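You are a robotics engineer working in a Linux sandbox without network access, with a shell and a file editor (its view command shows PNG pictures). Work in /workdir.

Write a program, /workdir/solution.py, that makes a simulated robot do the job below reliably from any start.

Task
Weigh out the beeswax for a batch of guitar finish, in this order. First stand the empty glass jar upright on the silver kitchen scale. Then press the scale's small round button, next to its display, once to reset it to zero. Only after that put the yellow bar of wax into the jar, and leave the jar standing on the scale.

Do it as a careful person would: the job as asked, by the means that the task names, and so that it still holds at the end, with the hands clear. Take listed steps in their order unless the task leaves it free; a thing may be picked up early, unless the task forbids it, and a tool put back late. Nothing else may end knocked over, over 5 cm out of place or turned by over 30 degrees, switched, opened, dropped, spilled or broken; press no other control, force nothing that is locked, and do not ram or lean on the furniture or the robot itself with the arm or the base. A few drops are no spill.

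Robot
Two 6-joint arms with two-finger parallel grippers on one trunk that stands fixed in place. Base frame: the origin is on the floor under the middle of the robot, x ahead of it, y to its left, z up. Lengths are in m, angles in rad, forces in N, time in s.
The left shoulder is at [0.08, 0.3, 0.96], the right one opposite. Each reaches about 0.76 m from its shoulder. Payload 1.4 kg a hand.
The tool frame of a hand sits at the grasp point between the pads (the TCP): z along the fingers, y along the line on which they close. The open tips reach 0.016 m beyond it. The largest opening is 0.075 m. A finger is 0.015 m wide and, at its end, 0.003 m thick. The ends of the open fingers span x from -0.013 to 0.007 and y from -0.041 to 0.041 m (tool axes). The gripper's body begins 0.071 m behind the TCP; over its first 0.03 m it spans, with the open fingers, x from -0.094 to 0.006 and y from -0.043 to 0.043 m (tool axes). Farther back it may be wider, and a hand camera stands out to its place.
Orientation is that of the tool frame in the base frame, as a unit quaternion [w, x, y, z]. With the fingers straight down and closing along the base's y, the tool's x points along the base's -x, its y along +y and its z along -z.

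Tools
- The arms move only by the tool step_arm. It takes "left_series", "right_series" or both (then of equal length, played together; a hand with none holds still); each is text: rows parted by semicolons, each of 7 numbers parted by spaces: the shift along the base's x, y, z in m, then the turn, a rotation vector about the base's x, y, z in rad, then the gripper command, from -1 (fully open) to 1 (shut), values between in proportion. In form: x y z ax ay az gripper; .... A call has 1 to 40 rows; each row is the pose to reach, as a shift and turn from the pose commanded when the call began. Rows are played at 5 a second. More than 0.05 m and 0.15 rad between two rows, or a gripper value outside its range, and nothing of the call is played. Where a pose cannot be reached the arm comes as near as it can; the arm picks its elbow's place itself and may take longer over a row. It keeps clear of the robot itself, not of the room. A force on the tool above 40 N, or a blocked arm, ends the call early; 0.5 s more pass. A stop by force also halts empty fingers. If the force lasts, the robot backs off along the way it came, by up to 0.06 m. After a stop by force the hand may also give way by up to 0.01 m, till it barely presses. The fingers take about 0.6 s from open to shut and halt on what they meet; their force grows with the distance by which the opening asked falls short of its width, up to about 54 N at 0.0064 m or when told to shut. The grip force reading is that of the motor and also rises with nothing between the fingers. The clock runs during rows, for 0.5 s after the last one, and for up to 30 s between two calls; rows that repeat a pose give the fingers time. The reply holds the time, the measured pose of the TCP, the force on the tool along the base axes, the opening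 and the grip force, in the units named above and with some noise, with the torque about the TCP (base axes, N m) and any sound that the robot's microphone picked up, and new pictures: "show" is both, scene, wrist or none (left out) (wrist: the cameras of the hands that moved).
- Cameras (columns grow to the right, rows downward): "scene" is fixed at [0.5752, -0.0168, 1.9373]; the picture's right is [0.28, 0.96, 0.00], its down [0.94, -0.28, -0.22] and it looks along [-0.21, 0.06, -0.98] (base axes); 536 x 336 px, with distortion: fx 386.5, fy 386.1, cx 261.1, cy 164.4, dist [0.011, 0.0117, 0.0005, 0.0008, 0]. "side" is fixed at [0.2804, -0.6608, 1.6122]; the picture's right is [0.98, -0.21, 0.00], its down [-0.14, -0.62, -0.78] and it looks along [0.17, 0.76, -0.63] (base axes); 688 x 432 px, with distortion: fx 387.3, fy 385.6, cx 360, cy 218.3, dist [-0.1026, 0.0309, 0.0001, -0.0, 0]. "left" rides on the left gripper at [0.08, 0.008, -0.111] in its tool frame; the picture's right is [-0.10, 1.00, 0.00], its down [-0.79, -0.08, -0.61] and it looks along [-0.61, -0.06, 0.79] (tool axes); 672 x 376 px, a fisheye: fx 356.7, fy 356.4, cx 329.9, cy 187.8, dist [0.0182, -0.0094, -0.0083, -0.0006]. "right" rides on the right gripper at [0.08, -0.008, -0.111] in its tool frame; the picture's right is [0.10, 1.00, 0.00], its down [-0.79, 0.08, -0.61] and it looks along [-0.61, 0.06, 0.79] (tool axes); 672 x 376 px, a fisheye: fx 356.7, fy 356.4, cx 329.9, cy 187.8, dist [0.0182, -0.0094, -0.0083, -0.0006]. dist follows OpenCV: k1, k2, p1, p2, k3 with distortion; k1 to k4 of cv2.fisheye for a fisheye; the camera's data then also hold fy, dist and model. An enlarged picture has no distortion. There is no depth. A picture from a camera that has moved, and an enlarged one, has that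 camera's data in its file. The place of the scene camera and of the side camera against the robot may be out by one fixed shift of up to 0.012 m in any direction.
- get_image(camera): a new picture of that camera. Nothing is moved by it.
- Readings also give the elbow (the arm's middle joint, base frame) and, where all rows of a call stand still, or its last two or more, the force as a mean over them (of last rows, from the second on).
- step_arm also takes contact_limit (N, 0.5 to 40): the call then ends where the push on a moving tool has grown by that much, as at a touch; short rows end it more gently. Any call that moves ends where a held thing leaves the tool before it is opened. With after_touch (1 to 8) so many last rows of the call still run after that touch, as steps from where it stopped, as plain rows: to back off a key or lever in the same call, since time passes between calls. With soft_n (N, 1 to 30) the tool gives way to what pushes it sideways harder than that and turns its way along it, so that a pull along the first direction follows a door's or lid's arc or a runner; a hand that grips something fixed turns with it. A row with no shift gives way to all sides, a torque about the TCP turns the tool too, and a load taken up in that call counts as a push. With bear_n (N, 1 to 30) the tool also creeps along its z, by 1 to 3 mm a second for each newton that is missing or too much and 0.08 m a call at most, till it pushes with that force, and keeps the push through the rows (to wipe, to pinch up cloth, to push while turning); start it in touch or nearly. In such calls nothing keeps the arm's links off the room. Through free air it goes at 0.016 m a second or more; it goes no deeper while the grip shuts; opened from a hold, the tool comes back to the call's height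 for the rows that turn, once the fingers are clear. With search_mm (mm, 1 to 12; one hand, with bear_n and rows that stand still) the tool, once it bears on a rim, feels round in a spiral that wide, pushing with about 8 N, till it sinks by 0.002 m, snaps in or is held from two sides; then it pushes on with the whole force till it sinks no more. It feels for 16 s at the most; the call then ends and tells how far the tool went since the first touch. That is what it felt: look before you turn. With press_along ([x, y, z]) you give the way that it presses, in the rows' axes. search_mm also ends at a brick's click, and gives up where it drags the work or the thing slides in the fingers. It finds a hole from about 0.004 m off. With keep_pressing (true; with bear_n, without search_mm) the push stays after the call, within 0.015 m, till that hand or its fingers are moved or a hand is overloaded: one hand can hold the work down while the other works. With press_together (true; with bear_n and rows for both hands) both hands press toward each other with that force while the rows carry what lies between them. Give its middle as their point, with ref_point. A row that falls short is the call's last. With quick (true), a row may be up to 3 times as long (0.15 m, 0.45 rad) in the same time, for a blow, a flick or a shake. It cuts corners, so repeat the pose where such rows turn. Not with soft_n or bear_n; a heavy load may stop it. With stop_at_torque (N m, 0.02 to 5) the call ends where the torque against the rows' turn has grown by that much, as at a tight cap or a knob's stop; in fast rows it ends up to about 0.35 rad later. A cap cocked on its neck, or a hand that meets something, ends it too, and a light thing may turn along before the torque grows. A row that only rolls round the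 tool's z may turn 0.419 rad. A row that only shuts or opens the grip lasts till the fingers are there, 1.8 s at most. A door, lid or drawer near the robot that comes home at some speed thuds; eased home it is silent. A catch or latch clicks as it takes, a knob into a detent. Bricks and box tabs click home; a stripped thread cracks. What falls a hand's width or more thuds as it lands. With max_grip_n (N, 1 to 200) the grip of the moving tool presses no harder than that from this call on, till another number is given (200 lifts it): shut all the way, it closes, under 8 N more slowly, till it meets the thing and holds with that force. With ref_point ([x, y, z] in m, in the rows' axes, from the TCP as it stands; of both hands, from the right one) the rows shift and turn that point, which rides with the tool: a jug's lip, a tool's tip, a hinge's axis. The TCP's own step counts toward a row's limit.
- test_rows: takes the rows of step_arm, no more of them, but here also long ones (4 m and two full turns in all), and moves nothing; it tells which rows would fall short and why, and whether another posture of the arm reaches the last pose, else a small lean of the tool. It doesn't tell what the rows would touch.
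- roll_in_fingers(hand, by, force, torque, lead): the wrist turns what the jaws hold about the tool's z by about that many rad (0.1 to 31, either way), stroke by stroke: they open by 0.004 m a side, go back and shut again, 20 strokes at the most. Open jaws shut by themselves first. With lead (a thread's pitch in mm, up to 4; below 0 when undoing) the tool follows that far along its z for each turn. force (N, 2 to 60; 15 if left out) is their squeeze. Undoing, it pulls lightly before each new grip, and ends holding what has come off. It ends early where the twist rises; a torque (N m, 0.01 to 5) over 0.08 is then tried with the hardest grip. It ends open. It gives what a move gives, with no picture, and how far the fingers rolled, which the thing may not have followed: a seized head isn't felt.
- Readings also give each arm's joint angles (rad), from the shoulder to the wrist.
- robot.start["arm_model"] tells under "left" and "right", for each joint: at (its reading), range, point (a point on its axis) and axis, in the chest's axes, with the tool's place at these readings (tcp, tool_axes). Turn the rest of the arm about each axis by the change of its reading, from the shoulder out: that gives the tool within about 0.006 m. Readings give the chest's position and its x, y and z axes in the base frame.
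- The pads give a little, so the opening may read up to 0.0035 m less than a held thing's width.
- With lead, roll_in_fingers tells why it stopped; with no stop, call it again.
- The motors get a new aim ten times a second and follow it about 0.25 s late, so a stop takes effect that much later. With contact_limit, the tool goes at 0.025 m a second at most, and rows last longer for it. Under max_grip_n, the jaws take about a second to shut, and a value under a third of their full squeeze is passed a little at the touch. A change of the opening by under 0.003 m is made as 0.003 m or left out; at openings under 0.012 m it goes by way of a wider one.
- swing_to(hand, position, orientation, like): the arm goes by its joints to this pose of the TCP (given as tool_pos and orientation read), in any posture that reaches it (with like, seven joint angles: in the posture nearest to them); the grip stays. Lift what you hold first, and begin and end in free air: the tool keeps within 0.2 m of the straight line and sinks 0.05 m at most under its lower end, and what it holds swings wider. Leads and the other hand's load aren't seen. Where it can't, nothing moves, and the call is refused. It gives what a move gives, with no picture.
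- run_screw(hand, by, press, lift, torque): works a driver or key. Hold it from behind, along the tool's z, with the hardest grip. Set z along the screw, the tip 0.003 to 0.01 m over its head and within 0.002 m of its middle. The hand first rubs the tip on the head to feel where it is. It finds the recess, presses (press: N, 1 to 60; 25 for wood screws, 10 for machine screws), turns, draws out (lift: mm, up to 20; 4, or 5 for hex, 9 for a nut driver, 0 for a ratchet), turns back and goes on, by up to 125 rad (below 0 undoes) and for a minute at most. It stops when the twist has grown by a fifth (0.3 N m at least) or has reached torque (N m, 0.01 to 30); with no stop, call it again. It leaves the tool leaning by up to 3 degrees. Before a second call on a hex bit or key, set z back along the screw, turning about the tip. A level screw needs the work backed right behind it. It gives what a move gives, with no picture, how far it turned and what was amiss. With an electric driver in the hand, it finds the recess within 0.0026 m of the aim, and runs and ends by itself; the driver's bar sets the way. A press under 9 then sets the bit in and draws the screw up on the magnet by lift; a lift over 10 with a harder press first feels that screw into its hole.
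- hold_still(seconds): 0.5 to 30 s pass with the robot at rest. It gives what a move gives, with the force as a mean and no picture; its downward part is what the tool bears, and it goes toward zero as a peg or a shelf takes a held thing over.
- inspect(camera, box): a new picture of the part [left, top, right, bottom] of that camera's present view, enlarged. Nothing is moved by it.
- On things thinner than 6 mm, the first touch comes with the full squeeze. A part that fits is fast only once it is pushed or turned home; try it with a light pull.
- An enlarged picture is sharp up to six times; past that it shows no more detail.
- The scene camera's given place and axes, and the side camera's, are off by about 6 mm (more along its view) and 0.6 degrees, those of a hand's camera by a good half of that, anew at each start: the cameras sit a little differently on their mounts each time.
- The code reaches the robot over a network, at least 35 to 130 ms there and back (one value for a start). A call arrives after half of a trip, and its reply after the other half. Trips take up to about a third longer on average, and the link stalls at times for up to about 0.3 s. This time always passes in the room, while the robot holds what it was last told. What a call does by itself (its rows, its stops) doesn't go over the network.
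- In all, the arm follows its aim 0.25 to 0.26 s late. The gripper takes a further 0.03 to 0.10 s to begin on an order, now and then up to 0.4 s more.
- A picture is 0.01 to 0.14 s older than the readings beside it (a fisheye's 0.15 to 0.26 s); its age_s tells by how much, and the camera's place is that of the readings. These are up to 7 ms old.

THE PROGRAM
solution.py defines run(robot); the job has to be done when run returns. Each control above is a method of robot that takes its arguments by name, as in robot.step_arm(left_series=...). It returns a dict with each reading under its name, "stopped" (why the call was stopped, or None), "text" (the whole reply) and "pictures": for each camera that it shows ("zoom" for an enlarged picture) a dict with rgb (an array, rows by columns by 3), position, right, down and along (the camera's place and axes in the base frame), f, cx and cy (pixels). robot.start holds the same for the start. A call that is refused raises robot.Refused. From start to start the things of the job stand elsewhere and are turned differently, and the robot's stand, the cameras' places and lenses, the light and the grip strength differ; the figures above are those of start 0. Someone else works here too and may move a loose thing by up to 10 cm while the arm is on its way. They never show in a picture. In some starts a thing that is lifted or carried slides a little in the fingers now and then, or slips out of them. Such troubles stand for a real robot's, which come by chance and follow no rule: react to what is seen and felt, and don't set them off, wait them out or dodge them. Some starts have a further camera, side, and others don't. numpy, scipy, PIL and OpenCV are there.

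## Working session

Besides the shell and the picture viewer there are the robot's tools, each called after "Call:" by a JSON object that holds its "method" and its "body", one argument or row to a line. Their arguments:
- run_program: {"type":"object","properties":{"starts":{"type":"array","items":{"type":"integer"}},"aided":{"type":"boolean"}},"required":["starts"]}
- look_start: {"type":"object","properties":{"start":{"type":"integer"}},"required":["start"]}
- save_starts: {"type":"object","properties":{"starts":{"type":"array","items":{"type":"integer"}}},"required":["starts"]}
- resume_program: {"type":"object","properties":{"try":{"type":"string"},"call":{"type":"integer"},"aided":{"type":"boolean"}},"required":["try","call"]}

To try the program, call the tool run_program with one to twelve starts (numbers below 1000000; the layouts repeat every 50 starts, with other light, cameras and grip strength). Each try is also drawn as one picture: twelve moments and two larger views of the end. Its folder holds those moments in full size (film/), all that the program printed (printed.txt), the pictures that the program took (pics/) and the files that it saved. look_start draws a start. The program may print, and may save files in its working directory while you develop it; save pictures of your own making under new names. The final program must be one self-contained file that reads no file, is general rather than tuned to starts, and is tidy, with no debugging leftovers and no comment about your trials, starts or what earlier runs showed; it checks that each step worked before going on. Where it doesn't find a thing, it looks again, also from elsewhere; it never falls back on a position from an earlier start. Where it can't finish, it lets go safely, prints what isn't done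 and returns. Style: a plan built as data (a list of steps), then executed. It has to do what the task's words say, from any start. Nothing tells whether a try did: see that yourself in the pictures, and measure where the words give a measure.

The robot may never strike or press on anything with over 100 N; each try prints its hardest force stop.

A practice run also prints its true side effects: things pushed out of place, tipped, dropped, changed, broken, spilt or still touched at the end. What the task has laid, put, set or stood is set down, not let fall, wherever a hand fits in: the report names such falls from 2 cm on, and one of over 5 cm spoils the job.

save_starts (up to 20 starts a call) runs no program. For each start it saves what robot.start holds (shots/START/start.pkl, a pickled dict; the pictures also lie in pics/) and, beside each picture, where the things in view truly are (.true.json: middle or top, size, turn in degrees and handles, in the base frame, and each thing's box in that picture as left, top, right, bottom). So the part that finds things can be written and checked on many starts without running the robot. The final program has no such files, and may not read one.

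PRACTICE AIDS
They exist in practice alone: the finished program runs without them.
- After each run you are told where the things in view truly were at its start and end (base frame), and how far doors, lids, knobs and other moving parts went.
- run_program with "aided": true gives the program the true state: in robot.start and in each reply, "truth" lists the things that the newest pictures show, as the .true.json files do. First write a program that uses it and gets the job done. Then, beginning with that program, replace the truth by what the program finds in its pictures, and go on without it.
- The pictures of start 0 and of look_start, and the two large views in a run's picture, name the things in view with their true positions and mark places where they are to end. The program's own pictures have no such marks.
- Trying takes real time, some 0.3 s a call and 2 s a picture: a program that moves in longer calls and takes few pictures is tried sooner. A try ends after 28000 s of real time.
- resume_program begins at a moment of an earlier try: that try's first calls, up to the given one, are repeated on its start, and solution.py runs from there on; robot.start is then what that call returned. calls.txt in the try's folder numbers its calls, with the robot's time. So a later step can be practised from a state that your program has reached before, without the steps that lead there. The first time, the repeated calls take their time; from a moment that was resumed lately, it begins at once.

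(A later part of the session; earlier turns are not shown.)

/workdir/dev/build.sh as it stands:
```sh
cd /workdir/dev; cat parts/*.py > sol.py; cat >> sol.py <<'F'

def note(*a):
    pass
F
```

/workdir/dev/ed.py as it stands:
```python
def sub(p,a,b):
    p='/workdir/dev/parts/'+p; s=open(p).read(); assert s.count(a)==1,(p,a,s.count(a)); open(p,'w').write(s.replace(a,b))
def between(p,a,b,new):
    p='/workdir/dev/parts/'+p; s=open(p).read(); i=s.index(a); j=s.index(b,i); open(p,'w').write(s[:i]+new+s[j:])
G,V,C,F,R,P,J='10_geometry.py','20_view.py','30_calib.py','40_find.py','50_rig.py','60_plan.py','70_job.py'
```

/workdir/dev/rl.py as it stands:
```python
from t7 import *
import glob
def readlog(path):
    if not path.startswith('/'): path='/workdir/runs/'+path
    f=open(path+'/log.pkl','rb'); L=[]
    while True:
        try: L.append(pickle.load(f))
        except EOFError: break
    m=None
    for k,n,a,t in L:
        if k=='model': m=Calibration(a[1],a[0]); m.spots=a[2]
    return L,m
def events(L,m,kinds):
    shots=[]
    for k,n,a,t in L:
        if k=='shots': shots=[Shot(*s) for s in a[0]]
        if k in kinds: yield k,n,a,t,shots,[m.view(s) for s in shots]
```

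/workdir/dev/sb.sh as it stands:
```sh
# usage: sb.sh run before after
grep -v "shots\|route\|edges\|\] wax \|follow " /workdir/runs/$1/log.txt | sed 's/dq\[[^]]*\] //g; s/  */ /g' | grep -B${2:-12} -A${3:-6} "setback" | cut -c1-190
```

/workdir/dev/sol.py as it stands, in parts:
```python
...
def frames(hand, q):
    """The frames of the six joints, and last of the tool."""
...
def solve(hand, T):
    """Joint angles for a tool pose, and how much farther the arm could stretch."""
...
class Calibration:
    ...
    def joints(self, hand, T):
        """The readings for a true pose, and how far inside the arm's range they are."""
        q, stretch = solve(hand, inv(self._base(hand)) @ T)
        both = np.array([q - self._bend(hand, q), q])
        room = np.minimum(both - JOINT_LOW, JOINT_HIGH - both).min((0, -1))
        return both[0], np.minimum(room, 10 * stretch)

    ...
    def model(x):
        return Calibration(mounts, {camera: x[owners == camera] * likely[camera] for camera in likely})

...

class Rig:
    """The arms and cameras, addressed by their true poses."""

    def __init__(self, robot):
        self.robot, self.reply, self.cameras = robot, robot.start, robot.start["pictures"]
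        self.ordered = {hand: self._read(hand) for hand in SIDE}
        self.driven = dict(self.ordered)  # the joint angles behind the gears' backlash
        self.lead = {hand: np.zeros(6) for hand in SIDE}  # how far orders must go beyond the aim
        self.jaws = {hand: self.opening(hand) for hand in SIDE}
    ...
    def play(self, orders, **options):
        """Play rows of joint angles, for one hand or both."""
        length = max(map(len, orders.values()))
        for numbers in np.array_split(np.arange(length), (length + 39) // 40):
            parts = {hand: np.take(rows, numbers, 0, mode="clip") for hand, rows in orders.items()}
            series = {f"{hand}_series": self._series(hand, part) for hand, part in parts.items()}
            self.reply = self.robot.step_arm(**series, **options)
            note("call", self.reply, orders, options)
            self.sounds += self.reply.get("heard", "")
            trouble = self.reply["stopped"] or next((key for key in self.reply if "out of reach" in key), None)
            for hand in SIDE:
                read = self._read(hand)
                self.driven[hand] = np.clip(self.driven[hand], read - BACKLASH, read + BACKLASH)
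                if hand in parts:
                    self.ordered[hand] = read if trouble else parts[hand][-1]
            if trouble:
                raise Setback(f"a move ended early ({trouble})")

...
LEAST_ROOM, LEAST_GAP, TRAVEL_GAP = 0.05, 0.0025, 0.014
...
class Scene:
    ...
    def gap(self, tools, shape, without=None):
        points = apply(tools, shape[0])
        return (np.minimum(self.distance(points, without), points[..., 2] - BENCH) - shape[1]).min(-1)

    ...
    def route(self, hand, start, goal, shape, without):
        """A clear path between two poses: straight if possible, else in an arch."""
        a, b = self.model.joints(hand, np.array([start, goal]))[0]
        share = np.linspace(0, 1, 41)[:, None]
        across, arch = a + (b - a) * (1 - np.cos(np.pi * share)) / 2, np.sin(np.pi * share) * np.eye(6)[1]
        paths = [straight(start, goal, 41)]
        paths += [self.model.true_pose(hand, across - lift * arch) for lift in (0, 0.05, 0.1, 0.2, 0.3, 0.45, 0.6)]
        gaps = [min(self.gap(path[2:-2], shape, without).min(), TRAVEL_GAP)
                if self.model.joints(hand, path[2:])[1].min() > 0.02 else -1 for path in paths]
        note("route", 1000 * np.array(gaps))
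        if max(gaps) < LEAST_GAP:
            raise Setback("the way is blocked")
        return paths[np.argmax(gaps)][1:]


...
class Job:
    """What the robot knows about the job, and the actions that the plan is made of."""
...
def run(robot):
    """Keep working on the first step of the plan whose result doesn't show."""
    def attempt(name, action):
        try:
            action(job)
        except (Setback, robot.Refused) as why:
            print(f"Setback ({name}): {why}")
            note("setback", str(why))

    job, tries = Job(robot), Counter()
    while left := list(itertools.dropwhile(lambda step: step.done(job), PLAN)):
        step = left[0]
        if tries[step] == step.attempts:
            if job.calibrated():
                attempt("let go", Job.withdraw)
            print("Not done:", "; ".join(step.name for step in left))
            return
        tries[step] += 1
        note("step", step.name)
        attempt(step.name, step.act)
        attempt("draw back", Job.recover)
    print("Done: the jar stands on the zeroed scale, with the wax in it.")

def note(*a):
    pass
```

Call:
{"method": "run_program", "body": {
  "starts": [2,4,6,7,8,10,11,12,13,15,21,28],
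  "aided": true
}}

```text
start 2: the program ran to its end; ended at 250 s after 337 calls; force stops 0; side effects: none; picture: runs/012_start2/film.png
truly, at the start (base frame, m): brush jar middle [0.379, 0.192, 0.955], turned 19.0 degrees; kitchen scale middle [0.475, -0.049, 0.909], turned -95.0 degrees; kitchen scale tare button middle [0.384, -0.096, 0.919], slid to -0.0 (shut 0.0, open 0.002); beeswax bar middle [0.37, -0.27, 0.912], turned 177.0 degrees; pencil middle [0.63, 0.207, 0.904], turned -82.0 degrees; eraser middle [0.65, 0.35, 0.906], turned -70.0 degrees; try square middle [0.662, 0.483, 0.908], turned -88.0 degrees
truly, at the end (base frame, m): brush jar middle [0.475, -0.049, 0.973], turned 20.0 degrees; kitchen scale middle [0.475, -0.049, 0.909], turned -95.0 degrees; kitchen scale tare button middle [0.384, -0.096, 0.919], slid to -0.0 (shut 0.0, open 0.002); beeswax bar middle [0.471, -0.05, 0.957], turned 173.0 degrees
truly, parts that move: kitchen scale tare button slides from 0 (shut) to 2 (open) mm: -0 at the start, -0 to 2 on the way, -0 at the end
Done: the jar stands on the zeroed scale, with the wax in it.

start 4: the program ran to its end; ended at 277 s after 357 calls; force stops 0; side effects: none; picture: runs/012_start4/film.png
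truly, at the start (base frame, m): brush jar middle [0.532, 0.189, 0.955], turned -167.0 degrees; kitchen scale middle [0.596, -0.085, 0.909], turned -79.0 degrees; kitchen scale tare button middle [0.522, -0.155, 0.919], slid to -0.0 (shut 0.0, open 0.002); beeswax bar middle [0.444, -0.294, 0.912], turned -59.0 degrees; try square middle [0.712, 0.433, 0.908], turned -88.0 degrees; eraser middle [0.7, 0.3, 0.906], turned -70.0 degrees; pencil middle [0.68, 0.157, 0.904], turned -82.0 degrees
truly, at the end (base frame, m): brush jar middle [0.581, -0.092, 0.973], turned 158.0 degrees; kitchen scale middle [0.596, -0.085, 0.909], turned -79.0 degrees; kitchen scale tare button middle [0.522, -0.155, 0.919], slid to -0.0 (shut 0.0, open 0.002); beeswax bar middle [0.581, -0.09, 0.957], turned -72.0 degrees
truly, parts that move: kitchen scale tare button slides from 0 (shut) to 2 (open) mm: -0 at the start, -0 to 2 on the way, -0 at the end; bevel locking knob turns from 0 (shut) to 120 (open) degrees: 0 at the start, 0 to 0 on the way, 0 at the end
Done: the jar stands on the zeroed scale, with the wax in it.

start 6: the program ran to its end; ended at 240 s after 340 calls; force stops 0; side effects: none; picture: runs/012_start6/film.png
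truly, at the start (base frame, m): brush jar middle [0.65, 0.232, 0.955], turned 24.0 degrees; kitchen scale middle [0.6, -0.067, 0.909], turned -103.0 degrees; kitchen scale tare button middle [0.504, -0.101, 0.919], slid to -0.0 (shut 0.0, open 0.002); beeswax bar middle [0.539, -0.307, 0.912], turned 49.0 degrees; try square middle [0.762, 0.433, 0.908], turned -88.0 degrees; eraser middle [0.75, 0.3, 0.906], turned -70.0 degrees; pencil middle [0.73, 0.157, 0.904], turned -82.0 degrees
truly, at the end (base frame, m): brush jar middle [0.589, -0.072, 0.973], turned -8.0 degrees; kitchen scale middle [0.6, -0.067, 0.909], turned -103.0 degrees; kitchen scale tare button middle [0.504, -0.101, 0.919], slid to -0.0 (shut 0.0, open 0.002); beeswax bar middle [0.592, -0.069, 0.957], turned -133.0 degrees
truly, parts that move: kitchen scale tare button slides from 0 (shut) to 2 (open) mm: -0 at the start, -0 to 2 on the way, -0 at the end; bevel tongue turns from 0 (shut) to 175 (open) degrees: 9 at the start, 9 to 9 on the way, 9 at the end
Done: the jar stands on the zeroed scale, with the wax in it.

start 7: the program ran to its end; ended at 259 s after 397 calls; force stops 0; side effects: none; picture: runs/012_start7/film.png
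truly, at the start (base frame, m): brush jar middle [0.561, 0.352, 0.955], turned 47.0 degrees; kitchen scale middle [0.458, 0.047, 0.909], turned -49.0 degrees; kitchen scale tare button middle [0.43, -0.051, 0.919], slid to -0.0 (shut 0.0, open 0.002); beeswax bar middle [0.641, -0.147, 0.912], turned -16.0 degrees; pencil middle [0.68, 0.257, 0.904], turned -82.0 degrees; eraser middle [0.7, 0.4, 0.906], turned -70.0 degrees; try square middle [0.712, 0.533, 0.908], turned -88.0 degrees
truly, at the end (base frame, m): brush jar middle [0.458, 0.048, 0.973], turned 47.0 degrees; kitchen scale middle [0.458, 0.047, 0.909], turned -48.0 degrees; kitchen scale tare button middle [0.43, -0.051, 0.919], slid to -0.0 (shut 0.0, open 0.002); beeswax bar middle [0.46, 0.05, 0.957], turned -131.0 degrees
truly, parts that move: kitchen scale tare button slides from 0 (shut) to 2 (open) mm: -0 at the start, -0 to 2 on the way, -0 at the end
Setback (stand the jar on the scale): a move ended early (stopped in row 7 (left hand): the held thing left the tool; the commanded pose is now the measured one)
Done: the jar stands on the zeroed scale, with the wax in it.

start 8: the program ran to its end; ended at 262 s after 345 calls; force stops 0; side effects: none; picture: runs/012_start8/film.png
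truly, at the start (base frame, m): brush jar middle [0.424, 0.194, 0.955], turned -76.0 degrees; kitchen scale middle [0.609, -0.08, 0.909], turned -96.0 degrees; kitchen scale tare button middle [0.517, -0.125, 0.919], slid to -0.0 (shut 0.0, open 0.002); beeswax bar middle [0.559, -0.372, 0.912], turned 141.0 degrees; try square middle [0.712, 0.433, 0.908], turned -88.0 degrees; eraser middle [0.7, 0.3, 0.906], turned -70.0 degrees; pencil middle [0.68, 0.157, 0.904], turned -82.0 degrees
truly, at the end (base frame, m): brush jar middle [0.59, -0.086, 0.973], turned -80.0 degrees; kitchen scale middle [0.609, -0.08, 0.909], turned -96.0 degrees; kitchen scale tare button middle [0.517, -0.125, 0.919], slid to -0.0 (shut 0.0, open 0.002); beeswax bar middle [0.587, -0.086, 0.957], turned -165.0 degrees
truly, parts that move: kitchen scale tare button slides from 0 (shut) to 2 (open) mm: -0 at the start, -0 to 2 on the way, -0 at the end; bevel locking knob turns from 0 (shut) to 120 (open) degrees: 0 at the start, 0 to 0 on the way, 0 at the end; bevel tongue turns from 0 (shut) to 175 (open) degrees: 9 at the start, 9 to 9 on the way, 9 at the end
Done: the jar stands on the zeroed scale, with the wax in it.

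start 10: the program ran to its end; ended at 262 s after 329 calls; force stops 0; side effects: none; picture: runs/012_start10/film.png
truly, at the start (base frame, m): brush jar middle [0.484, 0.204, 0.955], turned -154.0 degrees; kitchen scale middle [0.57, -0.1, 0.909], turned -90.0 degrees; kitchen scale tare button middle [0.484, -0.155, 0.919], slid to -0.0 (shut 0.0, open 0.002); beeswax bar middle [0.525, -0.248, 0.912], turned 70.0 degrees; try square middle [0.712, 0.383, 0.908], turned -88.0 degrees; eraser middle [0.7, 0.25, 0.906], turned -70.0 degrees; pencil middle [0.68, 0.107, 0.904], turned -82.0 degrees
truly, at the end (base frame, m): brush jar middle [0.56, -0.097, 0.973], turned -145.0 degrees; kitchen scale middle [0.57, -0.1, 0.909], turned -90.0 degrees; kitchen scale tare button middle [0.484, -0.155, 0.919], slid to -0.0 (shut 0.0, open 0.002); beeswax bar middle [0.559, -0.098, 0.957], turned 42.0 degrees
truly, parts that move: kitchen scale tare button slides from 0 (shut) to 2 (open) mm: -0 at the start, -0 to 2 on the way, -0 at the end
Done: the jar stands on the zeroed scale, with the wax in it.

start 11: the program ran to its end; ended at 286 s after 352 calls; force stops 0; side effects: none; picture: runs/012_start11/film.png
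truly, at the start (base frame, m): brush jar middle [0.508, 0.128, 0.955], turned -56.0 degrees; kitchen scale middle [0.53, -0.141, 0.909], turned -110.0 degrees; kitchen scale tare button middle [0.43, -0.163, 0.919], slid to -0.0 (shut 0.0, open 0.002); beeswax bar middle [0.544, -0.37, 0.912], turned -180.0 degrees; try square middle [0.762, 0.433, 0.908], turned -88.0 degrees; eraser middle [0.75, 0.3, 0.906], turned -70.0 degrees; pencil middle [0.73, 0.157, 0.904], turned -82.0 degrees
truly, at the end (base frame, m): brush jar middle [0.528, -0.141, 0.973], turned -56.0 degrees; kitchen scale middle [0.53, -0.141, 0.909], turned -110.0 degrees; kitchen scale tare button middle [0.43, -0.163, 0.919], slid to -0.0 (shut 0.0, open 0.002); beeswax bar middle [0.532, -0.139, 0.957], turned 37.0 degrees
truly, parts that move: kitchen scale tare button slides from 0 (shut) to 2 (open) mm: -0 at the start, -0 to 2 on the way, -0 at the end
Setback (stand the jar on the scale): a move ended early (right hand out of reach, approached as far as the arm can)
Setback (draw back): the way is blocked
Setback (lower the wax into the jar): the way is blocked
Setback (draw back): a move ended early (right hand out of reach, approached as far as the arm can)
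Setback (lower the wax into the jar): the way is blocked
Done: the jar stands on the zeroed scale, with the wax in it.

start 12: the program ran to its end; ended at 301 s after 410 calls; force stops 0; side effects: none; picture: runs/012_start12/film.png
truly, at the start (base frame, m): brush jar middle [0.372, 0.197, 0.955], turned -158.0 degrees; kitchen scale middle [0.498, 0.004, 0.909], turned -95.0 degrees; kitchen scale tare button middle [0.408, -0.044, 0.919], slid to -0.0 (shut 0.0, open 0.002); beeswax bar middle [0.386, -0.196, 0.912], turned -38.0 degrees; pencil middle [0.63, 0.207, 0.904], turned -82.0 degrees; eraser middle [0.65, 0.35, 0.906], turned -70.0 degrees; try square middle [0.662, 0.483, 0.908], turned -88.0 degrees
truly, at the end (base frame, m): brush jar middle [0.5, 0.001, 0.973], turned -160.0 degrees; kitchen scale middle [0.498, 0.004, 0.909], turned -95.0 degrees; kitchen scale tare button middle [0.408, -0.044, 0.919], slid to -0.0 (shut 0.0, open 0.002); beeswax bar middle [0.5, 0.003, 0.957], turned -90.0 degrees
truly, parts that move: kitchen scale tare button slides from 0 (shut) to 2 (open) mm: -0 at the start, -0 to 2 on the way, -0 at the end; bevel tongue turns from 0 (shut) to 175 (open) degrees: 9 at the start, 9 to 9 on the way, 9 at the end
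Done: the jar stands on the zeroed scale, with the wax in it.

start 13: the program ran to its end; ended at 268 s after 346 calls; force stops 0; side effects: none; picture: runs/012_start13/film.png
truly, at the start (base frame, m): brush jar middle [0.644, 0.277, 0.955], turned -171.0 degrees; kitchen scale middle [0.568, 0.017, 0.909], turned -94.0 degrees; kitchen scale tare button middle [0.478, -0.032, 0.919], slid to -0.0 (shut 0.0, open 0.002); beeswax bar middle [0.624, -0.345, 0.912], turned -138.0 degrees; try square middle [0.762, 0.433, 0.908], turned -88.0 degrees; pencil middle [0.73, 0.157, 0.904], turned -82.0 degrees; eraser middle [0.75, 0.3, 0.906], turned -70.0 degrees
truly, at the end (base frame, m): brush jar middle [0.558, 0.009, 0.973], turned 171.0 degrees; kitchen scale middle [0.568, 0.017, 0.909], turned -94.0 degrees; kitchen scale tare button middle [0.478, -0.032, 0.919], slid to -0.0 (shut 0.0, open 0.002); beeswax bar middle [0.562, 0.012, 0.957], turned 49.0 degrees
truly, parts that move: kitchen scale tare button slides from 0 (shut) to 2 (open) mm: -0 at the start, -0 to 2 on the way, -0 at the end; bevel tongue turns from 0 (shut) to 175 (open) degrees: 9 at the start, 9 to 9 on the way, 9 at the end
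Done: the jar stands on the zeroed scale, with the wax in it.

start 15: the program ran to its end; ended at 262 s after 366 calls; force stops 0; side effects: none; picture: runs/012_start15/film.png
truly, at the start (base frame, m): brush jar middle [0.635, 0.254, 0.955], turned -43.0 degrees; kitchen scale middle [0.575, 0.028, 0.909], turned -113.0 degrees; kitchen scale tare button middle [0.474, 0.011, 0.919], slid to -0.0 (shut 0.0, open 0.002); beeswax bar middle [0.713, -0.2, 0.912], turned -125.0 degrees; pencil middle [0.78, 0.207, 0.904], turned -82.0 degrees; try square middle [0.812, 0.483, 0.908], turned -88.0 degrees; eraser middle [0.8, 0.35, 0.906], turned -70.0 degrees
truly, at the end (base frame, m): brush jar middle [0.565, 0.019, 0.973], turned -69.0 degrees; kitchen scale middle [0.575, 0.028, 0.909], turned -113.0 degrees; kitchen scale tare button middle [0.474, 0.011, 0.919], slid to -0.0 (shut 0.0, open 0.002); beeswax bar middle [0.565, 0.02, 0.957], turned 114.0 degrees
truly, parts that move: kitchen scale tare button slides from 0 (shut) to 2 (open) mm: -0 at the start, -0 to 2 on the way, -0 at the end
Done: the jar stands on the zeroed scale, with the wax in it.

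start 21: the program ran to its end; ended at 304 s after 436 calls; force stops 0; side effects: none; picture: runs/012_start21/film.png
truly, at the start (base frame, m): brush jar middle [0.537, 0.3, 0.955], turned -84.0 degrees; kitchen scale middle [0.636, -0.038, 0.909], turned -82.0 degrees; kitchen scale tare button middle [0.559, -0.105, 0.919], slid to -0.0 (shut 0.0, open 0.002); beeswax bar middle [0.567, -0.206, 0.912], turned 26.0 degrees; pencil middle [0.73, 0.207, 0.904], turned -82.0 degrees; try square middle [0.762, 0.483, 0.908], turned -88.0 degrees; eraser middle [0.75, 0.35, 0.906], turned -70.0 degrees
truly, at the end (base frame, m): brush jar middle [0.62, -0.048, 0.973], turned -130.0 degrees; kitchen scale middle [0.636, -0.038, 0.909], turned -82.0 degrees; kitchen scale tare button middle [0.559, -0.105, 0.919], slid to -0.0 (shut 0.0, open 0.002); beeswax bar middle [0.622, -0.047, 0.957], turned -158.0 degrees
truly, parts that move: kitchen scale tare button slides from 0 (shut) to 2 (open) mm: -0 at the start, -0 to 2 on the way, -0 at the end; bevel locking knob turns from 0 (shut) to 120 (open) degrees: 0 at the start, 0 to 0 on the way, 0 at the end; bevel tongue turns from 0 (shut) to 175 (open) degrees: 9 at the start, 9 to 9 on the way, 9 at the end
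Done: the jar stands on the zeroed scale, with the wax in it.

start 28: the program ran to its end; ended at 287 s after 389 calls; force stops 0; side effects: none; picture: runs/012_start28/film.png
truly, at the start (base frame, m): brush jar middle [0.5, 0.265, 0.955], turned -17.0 degrees; kitchen scale middle [0.608, -0.044, 0.909], turned -83.0 degrees; kitchen scale tare button middle [0.53, -0.11, 0.919], slid to -0.0 (shut 0.0, open 0.002); beeswax bar middle [0.648, -0.286, 0.912], turned -89.0 degrees; pencil middle [0.73, 0.207, 0.904], turned -82.0 degrees; try square middle [0.762, 0.483, 0.908], turned -88.0 degrees
truly, at the end (base frame, m): brush jar middle [0.587, -0.042, 0.973], turned -16.0 degrees; kitchen scale middle [0.608, -0.044, 0.909], turned -83.0 degrees; kitchen scale tare button middle [0.53, -0.11, 0.919], slid to -0.0 (shut 0.0, open 0.002); beeswax bar middle [0.585, -0.043, 0.957], turned -161.0 degrees
truly, parts that move: kitchen scale tare button slides from 0 (shut) to 2 (open) mm: -0 at the start, -0 to 2 on the way, -0 at the end
Setback (stand the jar on the scale): a move ended early (left hand out of reach, approached as far as the arm can)
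Setback (draw back): a move ended early (left hand out of reach, approached as far as the arm can)
Setback (zero the scale): the scale isn't where it was
Setback (stand the wax on end): the wax isn't where it was
Done: the jar stands on the zeroed scale, with the wax in it.
```

```bash
cd /workdir; sh dev/sb.sh 012_start11 7 2 | cut -c1-150; grep route runs/012_start11/log.txt | cut -c1-110; echo -----; sh dev/sb.sh 012_start28 5 1 | cut -c1-150
```

```text
[144] settle [ 2.6 -0.3 -1.8 -0.5 -0.3 -0.1]
[145] call t=113.0 r n3 [ 502.5 -126.2 1018.9] F[ 4.1 -0.6 0.5] w6.5 g48.2 
[145] settle [ 1.8 0.5 -3.5 -0.3 -0.4 0. ]
[146] call t=113.8 r n1 [ 503.5 -126.1 1016.8] F[ 4.8 -0.6 0.2] w6.5 g48.5 
[146] settle [ 0.7 0.5 -1.4 -0.3 -0.1 -0.1]
[150] held jar ok at [ 525.4 -139.4 974.3] moved [-0.5 -0.5 0. -0.3 0.3 0. ] up 0.4 | err [-3.6 2.6 1.3] tilt 1 foot [0.918, 1.029]
[151] call t=116.2 r n4 [ 502.1 -125.9 1016.1] F[-1.8 -0.1 -1.3] w26.2 g0.0 {'max_grip_n': 35} 
[151] setback a move ended early (right hand out of reach, approached as far as the arm can)
[152] call t=119.3 r n12 [ 512.7 -123.9 1101.2] F[-5.9 -0.4 -2.8] w26.2 g0.1 
[153] call t=122.0 r n10 [ 280.4 -277.7 1184.8] F[0.4 2.2 0.1] w26.2 g0.1 
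--
[254] call t=195.1 r n3 [ 551.2 -357.1 943.9] F[ 3.9 -1.5 -0.4] w44.5 g33.6 
[254] settle [-0.2 0.6 -2.9 -0.1 -0.1 0.1]
[255] call t=196.0 r n1 [ 551.1 -356.5 942.3] F[ 5. -4.1 1.2] w44.5 g34.3 
[255] settle [-0. 0.2 -1.3 -0.3 0. 0.1]
[259] held wax ok at [ 550.1 -350.2 935.9] moved [ 0. -0. -0.4 -0.1 0.1 0.2] up 0.2 | err [-1.9 2.8 0.9] tilt 90 foot [0.9, 0.97]
[260] call t=198.7 r n4 [ 551.2 -356. 942. ] F[-0.2 0.3 -0.1] w69.4 g0.1 {'max_grip_n': 35} 
[261] call t=204.2 r n24 [ 544.7 -351.8 1076.8] F[-0.4 0.3 -1.3] w69.4 g0.1 
[261] setback the way is blocked
[261] step lower the wax into the jar
[261] carry right cost 5.3 w 0.025
[261] setback the way is blocked
[262] call t=210.8 r n4 [ 544.3 -351.5 1079.9] F[-1.7 1.1 -2.6] w53.4 g0.1 
[262] setback a move ended early (right hand out of reach, approached as far as the arm can)
[262] step lower the wax into the jar
[262] carry right cost 5.3 w 0.025
[262] setback the way is blocked
[263] call t=217.3 r n3 [ 545.3 -350.8 1079.1] F[ 5.3 -2.5 1.7] w53.4 g0.0 
[264] call t=223.2 r n26 [ 268.5 -281.7 1169.9] F[ 0.8 -3.2 4.1] w53.4 g0.0 
[104] route [14. 14. 14. 14. 14. 14. 14. 14.]
[109] route [14. 14. 14. 14. 14. 14. 14. 14.]
[133] route [13.138 14.    14.    14.    14.    14.    14.    14.   ]
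[142] route [14. 14. 14. 14. 14. 14. 14. 14.]
[152] route [14. 14. 14. 14. 14. 14. 14. 14.]
[174] route [14. 14. 14. 14. 14. 14. 14. 14.]
[192] route [   14.    14.    14.    14.    14.    14.    14. -1000.]
[214] route [14. 14. 14. 14. 14. 14. 14. 14.]
[220] route [14. 14. 14. 14. 14. 14. 14. 14.]
[238] route [10.965 -2.876 14.    14.    14.    14.    14.    14.   ]
[248] route [14. 14. 14. 14. 14. 14. 14. 14.]
[261] route [-1000 -1000 -1000 -1000 -1000 -1000 -1000 -1000]
[261] route [-1000 -1000 -1000 -1000 -1000 -1000 -1000 -1000]
[262] route [-1000 -1000 -1000 -1000 -1000 -1000 -1000 -1000]
[263] route [14. 14. 14. 14. 14. 14. 14. 14.]
[285] route [14. 14. 14. 14. 14. 14. 14. 14.]
[291] route [14. 14. 14. 14. 14. 14. 14. 14.]
[307] route [-0.483 -0.687 11.589 14.    14.    14.    14.    14.   ]
[316] route [14. 14. 14. 14. 14. 14. 14. 14.]
[334] route [14. 14. 14. 14. 14. 14. 14. 14.]
-----
[147] settle [-2. 2. 0.3 0.4 0.6 -0. ]
[148] call t=107.0 l n1 [ 606.6 -9.7 1023.3] F[10.2 -5.7 1.8] w5.9 g32.0 
[148] settle [ 0.9 0.1 0.1 0.1 0.2 -0.1]
[152] held jar ok at [591.7 -45.1 973.9] moved [-2.1 0.9 0.9 -0.4 -0.1 0. ] up 0.6 | err [-0.3 -1.1 0.9] tilt 1 foot [0.918, 1.029]
[153] call t=109.8 l n4 [ 606.1 -8.8 1022.2] F[-2.3 1.7 -1.1] w25.9 g0.1 {'max_grip_n': 35} 
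[153] setback a move ended early (left hand out of reach, approached as far as the arm can)
[154] call t=112.4 l n12 [ 608.1 -18.3 1089.5] F[-1. -0.7 -0.4] w25.9 g0.1 
[154] setback a move ended early (left hand out of reach, approached as far as the arm can)
[154] step zero the scale
--
[155] settle [-2.2 4.3 -2.7 -0.1 0.5 0.6]
[156] call t=116.1 r n1 [ 525.4 -107.4 985.2] F[-6.1 -1.8 -1.4] w0.0 g36.6 
[156] settle [-1. 1.3 -1.9 -0. 0.3 0.3]
[159] spot scale 0.015 NO at [608.8 -44.8 918. ] moved [ 0.2 -0.3 0. 0. 0. 0.4] up 0.0 | err [ 0.8 -0.8 9. ] tilt 0 foot [0.9, 0.918]
[162] spot scale 0.12 NO at [608.8 -43.8 918. ] moved [ 0.2 0.8 0. 0. 0. 179.4] up 0.0 | err [0.8 0.3 9. ] tilt 0 foot [0.9, 0.918]
[162] setback the scale isn't where it was
[163] call t=118.7 l n3 [ 612.8 -25.1 1083.8] F[11.9 -7.4 4.8] w25.9 g0.0 
--
[231] call t=168.3 r n1 [ 637.6 -286.6 969.9] F[-7.1 -0.3 -4.2] w74.9 g0.1 
[231] settle [ 1.4 -2.5 2.4 -0. -0.3 -0.1]
[232] call t=169.1 r n1 [ 639.7 -287.9 976.2] F[-2.4 -0.2 -2.5] w74.9 g0.2 
[232] settle [-0.8 -1.3 -3.7 -0.1 0.4 -0.1]
[236] spot wax 0.015 ok at [ 572.2 -234.9 912.5] moved [-76. 53.5 -0. 0. 0. -1.9] up 0.0 | err [ 1.2 -2.9 0.5] tilt 0 foot [0.9, 0.925]
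[236] setback the wax isn't where it was
[237] call t=175.2 r n21 [ 626.3 -290.4 1093.9] F[8.5 0.3 2.6] w74.9 g0.0 
```

```bash
cd /workdir/dev; cat > r6.py <<'F'
from rl import *
L,m=readlog(sys.argv[1]); a0,a1=map(int,sys.argv[2:4])
np.set_printoptions(formatter={'float':lambda v:f'{v:6.3f}'})
for k,n,a,t in L:
    if k=='call' and a0<=n<=a1:
        for h,o in a[1].items():
            q=np.array(a[0][h+'_joint angles'])
            print(n,h[0],len(o),'order',o[-1],'read',q,'stretch %.1f'%(1000*solve(h,frames(h,o[-1])[-1])[1]),'min %.1f'%(1000*solve(h,frames(h,np.array(o))[-1])[1].min()),{k:v for k,v in a[0].items() if 'reach' in k})
F
python3 r6.py 012_start11 143 152; python3 r6.py 012_start11 254 264; python3 r6.py 012_start28 146 154; python3 r6.py 012_start28 163 164
```

```text
143 r 1 order [ 0.207  0.339  1.343  0.760  0.922 -0.580] read [ 0.213  0.360  0.000  1.353  0.782  0.935 -0.572] stretch 76.4 min 76.4 {}
144 r 1 order [ 0.205  0.344  1.333  0.764  0.927 -0.585] read [ 0.209  0.360  0.000  1.340  0.792  0.935 -0.578] stretch 75.1 min 75.1 {}
145 r 3 order [ 0.206  0.336  1.415  0.690  0.927 -0.585] read [ 0.206  0.360  0.000  1.407  0.733  0.935 -0.578] stretch 86.4 min 79.0 {}
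146 r 1 order [ 0.207  0.338  1.420  0.681  0.931 -0.587] read [ 0.208  0.360  0.000  1.415  0.719  0.937 -0.581] stretch 87.2 min 87.2 {}
151 r 4 order [ 0.207  0.338  1.420  0.681  0.931 -0.587] read [ 0.208  0.361  0.000  1.414  0.726  0.939 -0.579] stretch 87.2 min 87.2 {'right hand out of reach, approached as far as the arm can': "row 1 (row 1: the arm can't take that pose from this posture; short by 0.0 m and 0.052 rad)"}
152 r 12 order [ 0.204  0.381  1.128  0.938  0.924 -0.589] read [ 0.206  0.412  0.000  1.031  0.981  0.932 -0.583] stretch 50.0 min 50.0 {}
254 r 3 order [-0.405  0.732  1.250  1.066  0.902  1.739] read [-0.393  0.771  0.000  1.143  1.154  0.922  1.742] stretch 64.4 min 61.5 {}
255 r 1 order [-0.404  0.733  1.256  1.060  0.903  1.739] read [-0.393  0.771  0.000  1.152  1.145  0.920  1.742] stretch 65.1 min 65.1 {}
260 r 4 order [-0.404  0.733  1.256  1.060  0.903  1.739] read [-0.391  0.771  0.000  1.150  1.147  0.920  1.742] stretch 65.1 min 65.1 {}
261 r 24 order [-0.408  0.648  0.869  1.444  0.885  1.729] read [-0.393  0.724  0.000  0.714  1.529  0.897  1.740] stretch 25.3 min 25.3 {}
262 r 4 order [-0.395  0.646  0.868  1.395  0.879  1.740] read [-0.393  0.724  0.000  0.702  1.539  0.897  1.742] stretch 25.2 min 15.1 {'right hand out of reach, approached as far as the arm can': 'row 1 (row 1: joint 4 at its end (1 is at the shoulder); short by 0.004 m and 0.017 rad)'}
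263 r 3 order [-0.397  0.612  0.924  1.341  0.870  1.744] read [-0.394  0.620  0.000  0.911  1.353  0.873  1.742] stretch 29.8 min 18.8 {}
264 r 26 order [-0.075 -0.469  1.513  1.389  1.287 -0.300] read [-0.089 -0.447  0.000  1.468  1.412  1.267 -0.312] stretch 101.0 min 30.0 {}
146 l 2 order [ 0.577  0.863  0.590  0.680  1.812  0.109] read [ 0.574  0.867  0.000  0.604  0.712  1.813  0.099] stretch 7.9 min 7.9 {}
147 l 3 order [ 0.578  0.816  0.751  0.567  1.812  0.109] read [ 0.571  0.836  0.000  0.747  0.595  1.812  0.099] stretch 16.7 min 10.9 {}
148 l 1 order [ 0.577  0.816  0.745  0.581  1.811  0.109] read [ 0.572  0.829  0.000  0.750  0.611  1.813  0.101] stretch 16.3 min 16.3 {}
153 l 4 order [ 0.577  0.816  0.745  0.581  1.811  0.109] read [ 0.571  0.831  0.000  0.747  0.620  1.812  0.099] stretch 16.3 min 16.3 {'left hand out of reach, approached as far as the arm can': "row 1 (row 1: the arm can't take that pose from this posture; short by 0.0 m and 0.052 rad)"}
154 l 12 order [ 0.579  0.826  0.553  0.706  1.816  0.106] read [ 0.583  0.960  0.000  0.290  0.845  1.815  0.110] stretch 6.3 min 6.3 {'left hand out of reach, approached as far as the arm can': 'row 10 (row 10: the arm is stretched; short by 0.007 m and 0.0 rad)'}
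163 l 3 order [ 0.587  0.771  0.706  0.530  1.821  0.118] read [ 0.586  0.801  0.000  0.670  0.557  1.815  0.115] stretch 13.9 min 0.6 {}
164 l 14 order [-0.042 -0.474  1.472  1.389  1.305 -0.286] read [-0.009 -0.469  0.000  1.477  1.379  1.339 -0.255] stretch 94.8 min 30.9 {}
```

```bash
cd /workdir/dev; cat > e2.py <<'F'
from ed import *
sub(R,'''            trouble = self.reply["stopped"] or next((key for key in self.reply if "out of reach" in key), None)
''','''            trouble = self.reply["stopped"] or shortfall(self.reply)
''')
sub(R,'''class Rig:''','''def shortfall(reply):
    """Why a move fell short, if it did. An arm that only sags under a load is said to have the wrong posture."""
    return "; ".join(why for key, why in reply.items() if "out of reach" in key and "this posture" not in why)


class Rig:''')
sub(P,'''        gaps = [min(self.gap(path[2:-2], shape, without).min(), TRAVEL_GAP)
                if self.model.joints(hand, path[2:])[1].min() > 0.02 else -1 for path in paths]
''','''        gaps = [min(self.gap(path[2:-2], shape, without).min(), TRAVEL_GAP)
                if self.model.joints(hand, path)[1].min() > min(0.02, *room - 0.01) else -1 for path in paths]
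''')
sub(P,'a, b = self.model.joints(hand, np.array([start, goal]))[0]','(a, b), room = self.model.joints(hand, np.array([start, goal]))')
sub(J,'''            action(job)
        except (Setback, robot.Refused) as why:
            print(f"Setback ({name}): {why}")
            note("setback", str(why))
''','''            action(job)
        except (Setback, robot.Refused) as why:
            print(f"Setback ({name}): {why}")
            note("setback", str(why))
            return False
        return True
''')
sub(J,'''        attempt("draw back", Job.recover)
''','''        any(attempt("draw back", Job.recover) for _ in range(3))
''')
F
python3 e2.py; sh build.sh; python3 -c "import sol"; cd ..; for k in 2 4 6 7 8 10 11 12 13 15 21 28; do echo -n "$k: clicks $(grep -c click runs/012_start$k/log.txt) "; grep -o "'heard': '[a-z ,]*'" runs/012_start$k/log.txt | tr '\n' ' '; grep "\] shots" runs/012_start$k/log.txt | sed -n 2p | cut -d' ' -f3- | tr '\n' ' '; grep "\] held wax" runs/012_start$k/log.txt | tail -1 | sed 's/.*foot//' | tr '\n' ' '; grep -c "\] step" runs/012_start$k/log.txt; done
```

```text
2: clicks 1 'heard': 'click' scene right left side  [0.937, 1.009] 6
4: clicks 1 'heard': 'click' scene right left side  [0.938, 1.008] 6
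6: clicks 1 'heard': 'click' scene right left side  [0.944, 1.014] 6
7: clicks 1 'heard': 'click' scene right left side  [0.937, 1.007] 7
8: clicks 1 'heard': 'click' scene right left side  [0.944, 1.015] 6
10: clicks 1 'heard': 'click' scene right left side  [0.941, 1.012] 6
11: clicks 1 'heard': 'click' scene right left side  [0.933, 1.003] 8
12: clicks 1 'heard': 'click' scene right left side  [0.939, 1.01] 7
13: clicks 1 'heard': 'click' scene right left side  [0.947, 1.018] 6
15: clicks 1 'heard': 'click' scene right left side  [0.95, 1.021] 6
21: clicks 1 'heard': 'click' scene right left side  [0.951, 1.022] 7
28: clicks 1 'heard': 'click' scene right left side  [0.941, 1.011] 8
```

```bash
cd /workdir; for k in 12 21; do grep "\] step\|\] carry\|\] goal\|\] held\|\] spot wax" runs/012_start$k/log.txt | sed 's/  */ /g; s/np.float64//' | cut -c1-170; echo; done | sed -n '1,80p'
```

```text
[0] step calibrate the arms and cameras
[58] step find the scale, the jar and the wax
[80] spot wax 0.22 ok at [ 382.2 -197.4 912.5] moved [-167.8 52.6 12.5 0. 0. -37.3] up 0.0 | err [-3.8 -1.4 0.5] tilt 0 foot [0.9, 0.925]
[83] spot wax 0.015 ok at [ 382.1 -197.3 912.5] moved [-0.1 0.1 -0. -0. -0. 0. ] up 0.0 | err [-3.9 -1.3 0.5] tilt 0 foot [0.9, 0.925]
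[98] spot wax 0.015 ok at [ 382.1 -197.2 912.5] moved [ 0. 0. -0. -0. -0. -0.] up 0.0 | err [-3.9 -1.2 0.5] tilt 0 foot [0.9, 0.925]
[102] step stand the jar on the scale
[102] carry left cost 0.5 w 0.006
[125] held jar ok at [388.8 146.9 990.3] moved [-2. -3.5 3.5 -2. 0.6 0. ] up 1.7 | err [-5.2 -0.1 0.3] tilt 2 foot [0.933, 1.046]
[125] goal [494. 4.2 918. ] ((0.673291950484638),)
[134] held jar ok at [491.6 5. 991. ] moved [-3.7 -1.7 0. -0.4 -0.7 0. ] up 1.0 | err [-4.4 0. 1. ] tilt 0 foot [0.934, 1.045]
[134] goal [494. 4.8 918. ] ((0.21035404229105742),)
[143] held jar ok at [495.6 3.6 974.2] moved [ 0.7 -1.3 -0.1 0.1 0.7 0. ] up 0.6 | err [-4.4 0.6 1.2] tilt 0 foot [0.918, 1.028]
[162] spot wax 0.015 ok at [ 381.9 -197.4 912.5] moved [-0.1 -0.1 0. -0. -0. 0.1] up 0.0 | err [-4.1 -1.4 0.5] tilt 0 foot [0.9, 0.925]
[166] step zero the scale
[197] spot wax 0.015 ok at [ 381.9 -197.4 912.5] moved [-0. 0. 0. -0. 0. 0.] up 0.0 | err [-4.1 -1.4 0.5] tilt 0 foot [0.9, 0.925]
[201] step stand the wax on end
[201] carry right cost 2.7 w 0.045
[207] spot wax 0.015 ok at [ 382.5 -197.2 912.5] moved [ 0.6 0.1 0. -0. 0. -0.4] up 0.0 | err [-3.5 -1.2 0.5] tilt 0 foot [0.9, 0.925]
[213] spot wax 0.015 ok at [ 382.6 -197.5 912.5] moved [ 0.1 -0.3 0. 0. 0. -0.1] up 0.0 | err [-3.4 -1.5 0.5] tilt 0 foot [0.9, 0.925]
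[223] held wax ok at [ 381.5 -198.3 944.5] moved [ 0.8 -0.5 4.6 -0.3 0.9 0.5] up 1.4 | err [-3.5 -1.3 0.5] tilt 0 foot [0.931, 0.956]
[223] goal [ 450. -225. 935.] ((1.6856244176931827),)
[231] held wax ok at [ 450.2 -225. 962.4] moved [-0.1 0. 1.1 0.7 0.8 -1.4] up 0.5 | err [-3.8 -1. 1.4] tilt 89 foot [0.925, 0.997]
[231] goal [ 475. -225. 935.] ((0.9621097973402664),)
[240] held wax ok at [ 476.6 -226.9 960.7] moved [-0. -0. -0. -0.1 0.1 0. ] up 0.6 | err [-4.4 -0.9 1.7] tilt 89 foot [0.924, 0.995]
[240] goal [ 500. -225. 935.] ((0.919488347993804),)
[248] held wax ok at [ 499.1 -225.6 960.8] moved [ 0. 0. 0. -0. -0.1 0. ] up 0.9 | err [-3.9 -0.6 1.8] tilt 89 foot [0.924, 0.995]
[248] goal [ 500. -225. 935.] ((0.8931545891955801),)
[256] held wax ok at [ 500.4 -225. 936.6] moved [-0.1 0.3 0.2 0.3 0.2 0.1] up 0.2 | err [-3.6 -1. 1.6] tilt 89 foot [0.9, 0.971]
[276] spot wax 0.015 ok at [ 500.8 -225. 935. ] moved [ 0.4 0. -1.6 -0.2 -0.1 0.2] up 0.0 | err [-4.2 -1. 0. ] tilt 90 foot [0.9, 0.97]
[280] step lower the wax into the jar
[280] carry right cost 5.9 w 0.025
[285] spot wax 0.015 ok at [ 500.8 -225.2 935. ] moved [ 0. -0.2 -0. -0. -0. -0.1] up 0.0 | err [-4.2 -1.2 0. ] tilt 90 foot [0.9, 0.97]
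[291] spot wax 0.015 ok at [ 500.9 -225.3 935. ] moved [ 0.1 -0. 0. -0. 0. -0.4] up 0.0 | err [-4.1 -1.3 0. ] tilt 90 foot [0.9, 0.97]
[301] held wax ok at [ 498.6 -223.6 973.9] moved [-1.5 0.4 2.3 -2.1 -2.9 0.8] up 3.6 | err [-5.4 0.4 1.9] tilt 89 foot [0.937, 1.007]
[301] goal [ 525. -250. 935.] ((0.8185042829808311),)
[310] held wax ok at [ 523.2 -248. 963.6] moved [-0.3 0.5 -0.2 0.3 -0.4 0.4] up 1.0 | err [-4.8 -0. 1.6] tilt 91 foot [0.926, 0.998]
[310] goal [ 525. -250. 935.] ((0.7315305544732359),)
[324] held wax ok at [ 528.9 -249.8 936.3] moved [ 2.3 0. -1.5 1.6 4.1 0.8] up 3.9 | err [-3.1 -1.8 0.3] tilt 91 foot [0.9, 0.973]
[344] spot wax 0.015 ok at [ 526.7 -247.8 935. ] moved [-2.2 2. -1.3 -1.7 -3.5 -1.5] up 0.0 | err [-3.3 -0.8 0. ] tilt 90 foot [0.9, 0.97]
[348] step lower the wax into the jar
[348] carry right cost 5.9 w 0.025
[353] spot wax 0.015 ok at [ 527. -248.2 935. ] moved [ 0.3 -0.4 -0. -0. -0. 0.3] up 0.0 | err [-3. -1.2 0. ] tilt 90 foot [0.9, 0.97]
[359] spot wax 0.015 ok at [ 527.1 -248.2 935. ] moved [ 0. -0. 0. -0. 0. -0.1] up 0.0 | err [-2.9 -1.2 0. ] tilt 90 foot [0.9, 0.97]
[370] held wax ok at [ 525.5 -248.3 974.5] moved [ 0.5 0.6 1.1 -0.6 -1.1 0.4] up 1.4 | err [-3.5 -0.3 0.5] tilt 90 foot [0.939, 1.009]
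[370] goal [497.9 4.7 975. ] ((7.353597696039898),)
[379] held wax ok at [ 489. -3.2 1073.7] moved [ 2.8 0.8 -1.5 -1.7 -0.1 -0.7] up 10.4 | err [-5. 0.8 1.7] tilt 91 foot [1.034, 1.111]
[379] goal [498.3 4.7 975. ] ((6.421789765824925),)
[390] held wax ok at [499.1 5.4 975.6] moved [0.4 1. 0.2 0.8 1.4 0. ] up 1.6 | err [-3.9 -0.6 1.6] tilt 92 foot [0.939, 1.01]

[0] step calibrate the arms and cameras
[59] step find the scale, the jar and the wax
[81] spot wax 0.22 ok at [ 569. -207.9 912.5] moved [19. 42.1 12.5 -0. 0. 26.1] up 0.0 | err [ 2. -1.9 0.5] tilt 0 foot [0.9, 0.925]
[85] spot wax 0.015 ok at [ 569.1 -207.9 912.5] moved [ 0. 0.1 -0. 0. -0. -0.1] up 0.0 | err [ 2.1 -1.9 0.5] tilt 0 foot [0.9, 0.925]
[101] spot wax 0.015 ok at [ 569. -207.9 912.5] moved [-0. -0. -0. 0. 0. -0.1] up 0.0 | err [ 2. -1.9 0.5] tilt 0 foot [0.9, 0.925]
[105] step stand the jar on the scale
[105] carry left cost 7.2 w 0.006
[136] held jar ok at [542.9 296.4 986.1] moved [ 3.7 -0.5 0.2 -0. -0.6 0. ] up 0.9 | err [ 3.9 -2.6 1.1] tilt 1 foot [0.929, 1.041]
[136] goal [618.2 -43.8 918. ] ((7.1674508116919196),)
[148] held jar ok at [620.8 -43.1 986.9] moved [-0. 2.5 -1. 0.9 -0. 0. ] up 1.3 | err [ 2.8 -2.1 0.9] tilt 1 foot [0.93, 1.042]
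[148] goal [618. -42.4 918. ] ((5.927849693937043),)
[161] held jar ok at [616.8 -43.1 974.5] moved [ 0.5 -0.5 1. -0. -0.6 -0. ] up 0.4 | err [ 2.8 -2.1 1.5] tilt 0 foot [0.918, 1.029]
[181] spot wax 0.015 ok at [ 569.3 -207.8 912.5] moved [ 0.2 0.1 0. -0. -0. -0.2] up 0.0 | err [ 2.3 -1.8 0.5] tilt 0 foot [0.9, 0.925]
[185] step zero the scale
[225] spot wax 0.015 ok at [ 569.3 -207.9 912.5] moved [ 0. -0.1 0. 0. -0. 0.1] up 0.0 | err [ 2.3 -1.9 0.5] tilt 0 foot [0.9, 0.925]
[229] step stand the jar on the scale
[229] carry right cost 7.6 w 0.006
[252] held jar ok at [680.7 -52.3 985.7] moved [-0.4 -1.1 3.5 -0.3 -0.6 0. ] up 0.8 | err [ 2.7 -3.3 1.7] tilt 0 foot [0.929, 1.04]
[252] goal [619.2 -50.7 918. ] ((5.733116621066257),)
[266] held jar ok at [620.9 -48.5 984.1] moved [ 2.7 -0.3 1.1 -0.8 -1.2 -0. ] up 1.5 | err [ 1.9 -1.5 2.1] tilt 1 foot [0.926, 1.038]
[266] goal [618.9 -50.6 918. ] ((5.562232925949866),)
[280] held jar ok at [621.8 -50.6 974.4] moved [-0. 0.5 0. 0.3 0.3 0. ] up 0.6 | err [ 2.8 -2.6 1.4] tilt 1 foot [0.918, 1.029]
[300] spot wax 0.015 ok at [ 569.3 -207.9 912.5] moved [-0. 0. -0. -0. 0. -0.1] up 0.0 | err [ 2.3 -1.9 0.5] tilt 0 foot [0.9, 0.925]
[304] step stand the wax on end
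[304] carry right cost 2.9 w 0.045
[310] spot wax 0.015 ok at [ 569.1 -207.8 912.5] moved [-0.2 0.1 -0. -0. 0. 0.3] up 0.0 | err [ 2.1 -1.8 0.5] tilt 0 foot [0.9, 0.925]
[316] spot wax 0.015 ok at [ 569. -207.8 912.5] moved [-0.1 0. -0. 0. -0. -0.6] up 0.0 | err [ 2. -1.8 0.5] tilt 0 foot [0.9, 0.925]
[328] held wax ok at [ 569.8 -207. 942.4] moved [ 1.8 0.7 0.8 -0.2 0.2 -1.3] up 0.2 | err [ 1.8 -1. -0.6] tilt 0 foot [0.93, 0.956]
[328] goal [ 600. -275. 935.] ((1.7747987259993316),)
[337] held wax ok at [ 600.7 -274.1 959.1] moved [-0.4 -0.3 1.3 -0.8 1.1 -0.3] up 1.2 | err [ 1.7 -2.1 0.1] tilt 89 foot [0.924, 0.995]
[337] goal [ 600. -275. 935.] ((0.9899670501717648),)
```

```bash
cd /workdir; sed -n '/step zero the scale/,/\] display/p' runs/012_start21/log.txt | grep -v "shots\|edges" | sed 's/dq\[[^]]*\] //g; s/  */ /g' | cut -c1-150; cd dev; cat > r7.py <<'F'
from rl import *
L,m=readlog(sys.argv[1]); last={}
for k,n,a,t in L:
    for name,v in t.items():
        if 'centre' not in v: continue
        c=np.array(v['centre'])
        if name in last and norm(c-last[name])>0.003 and name.startswith(sys.argv[2]) and int(sys.argv[3])<=n<=int(sys.argv[4]): print(n,k,name,last[name]*1000,c*1000)
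        last[name]=c
F
python3 r7.py 012_start21 brush 180 230
```

```text
[185] step zero the scale
[185] route [14. 14. 14. 14. 14. 14. 14. 14.]
[186] call t=127.9 r n12 [ 549.5 -109.8 975.2] F[-6.6 -4.4 -1.5] w0.0 g45.9 
[186] settle [ 4.5 3.6 -3.6 0. 0.3 -0.2]
[187] call t=128.7 r n1 [ 554.8 -105.9 973.4] F[-6.4 -3.3 -3.1] w0.0 g45.8 
[187] settle [-0.9 -0.3 -1.8 0.1 0. 0. ]
[191] spot scale 0.015 ok at [638.5 -40.8 918. ] moved [-0.5 0. 0. 0. 0. 0.1] up 0.0 | err [ 2.5 -2.8 9. ] tilt 0 foot [0.9, 0.918]
[192] call t=130.4 r n3 [ 556.2 -106.6 965.1] F[3.6 2.1 3.5] w0.0 g46.3 
[192] settle [-2. -1.1 -5.5 -0.1 0.5 0.1]
[193] call t=131.2 r n1 [ 555.3 -106.7 960.6] F[4.6 2.7 2.7] w0.0 g45.8 
[193] settle [-1.3 -0.5 -1. 0. 0.2 0.2]
[194] call t=132.4 r n3 [ 554.7 -106. 949. ] F[-3.2 -2. 0.4] w0.0 g45.7 
[194] settle [-0.9 -0.3 -1.4 0. 0.4 0.3]
[195] call t=133.8 r n4 [ 557.8 -105.8 935. ] F[1.7 0.8 4.8] w0.0 g46.0 
[195] press 7.0 [ 3.4 1.4 -1.6 3.9 -15.9 -3.2] 0.0003
[196] call t=134.7 r n2 [ 560.2 -104.3 933.1] F[-1.1 0.1 5.2] w0.0 g45.8 {'heard': 'click'}
[196] press 14.0 [ 5.9 2.5 -3.5 9.6 -28.5 -3.1] 0.0017
[197] call t=135.6 r n1 [ 562.7 -104.7 932.2] F[-4.5 -0.9 5.1] w0.0 g46.1 
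[198] call t=136.6 r n2 [ 554.6 -106.2 945.9] F[-5.7 -2.1 -2.5] w0.0 g45.8 
[199] call t=142.0 r n24 [ 553.6 -107.5 1077.7] F[-7.6 -3.7 -4.6] w0.0 g45.8 
[199] route [ 14. 14. 14. 14. 14. 14. 14. -1000.]
[200] call t=144.7 r n11 [ 262.5 -280.7 1159. ] F[-0.4 3.4 -2.2] w0.0 g46.2 
[200] settle [-2.4 1.1 9.4 -0. -0.7 0.2]
[201] call t=145.7 r n2 [ 262.5 -280.7 1159. ] F[ 0.6 1.7 -2.2] w0.0 g46.2 
[205] spot scale 0.015 ok at [639. -40.8 918. ] moved [ 0.5 0. 0. 0. 0. -0.1] up 0.0 | err [ 3. -2.8 9. ] tilt 0 foot [0.9, 0.918]
[209] spot jar 0.015 NO at [612.4 -68.5 973. ] moved [ -4.5 -25.2 0. 0. 0. 0. ] up 0.0 | err [-68.6 -17.5 0. ] tilt 0 foot [0.918, 1.028]
[213] spot jar 0.12 ok at [683.6 -53. 973. ] moved [66.7 -9.7 0. 0. 0. 0. ] up 0.0 | err [ 2.6 -2. 0. ] tilt 0 foot [0.918, 1.028]
[217] spot jar 0.015 ok at [683.4 -53.5 973. ] moved [-0.2 -0.5 0. 0. 0. 0. ] up 0.0 | err [ 2.4 -2.5 0. ] tilt 0 foot [0.918, 1.028]
[221] inside []
[225] wax [ 0.569 -0.208 0.913] 130.611 1.0 4
[225] spot wax 0.015 ok at [ 569.3 -207.9 912.5] moved [ 0. -0.1 0. 0. -0. 0.1] up 0.0 | err [ 2.3 -1.9 0.5] tilt 0 foot [0.9, 0.925]
[229] display (Counter({'0': 3, '#': 1}),)
200 call brush jar [615. -41. 973.] [681. -51. 973.]
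```

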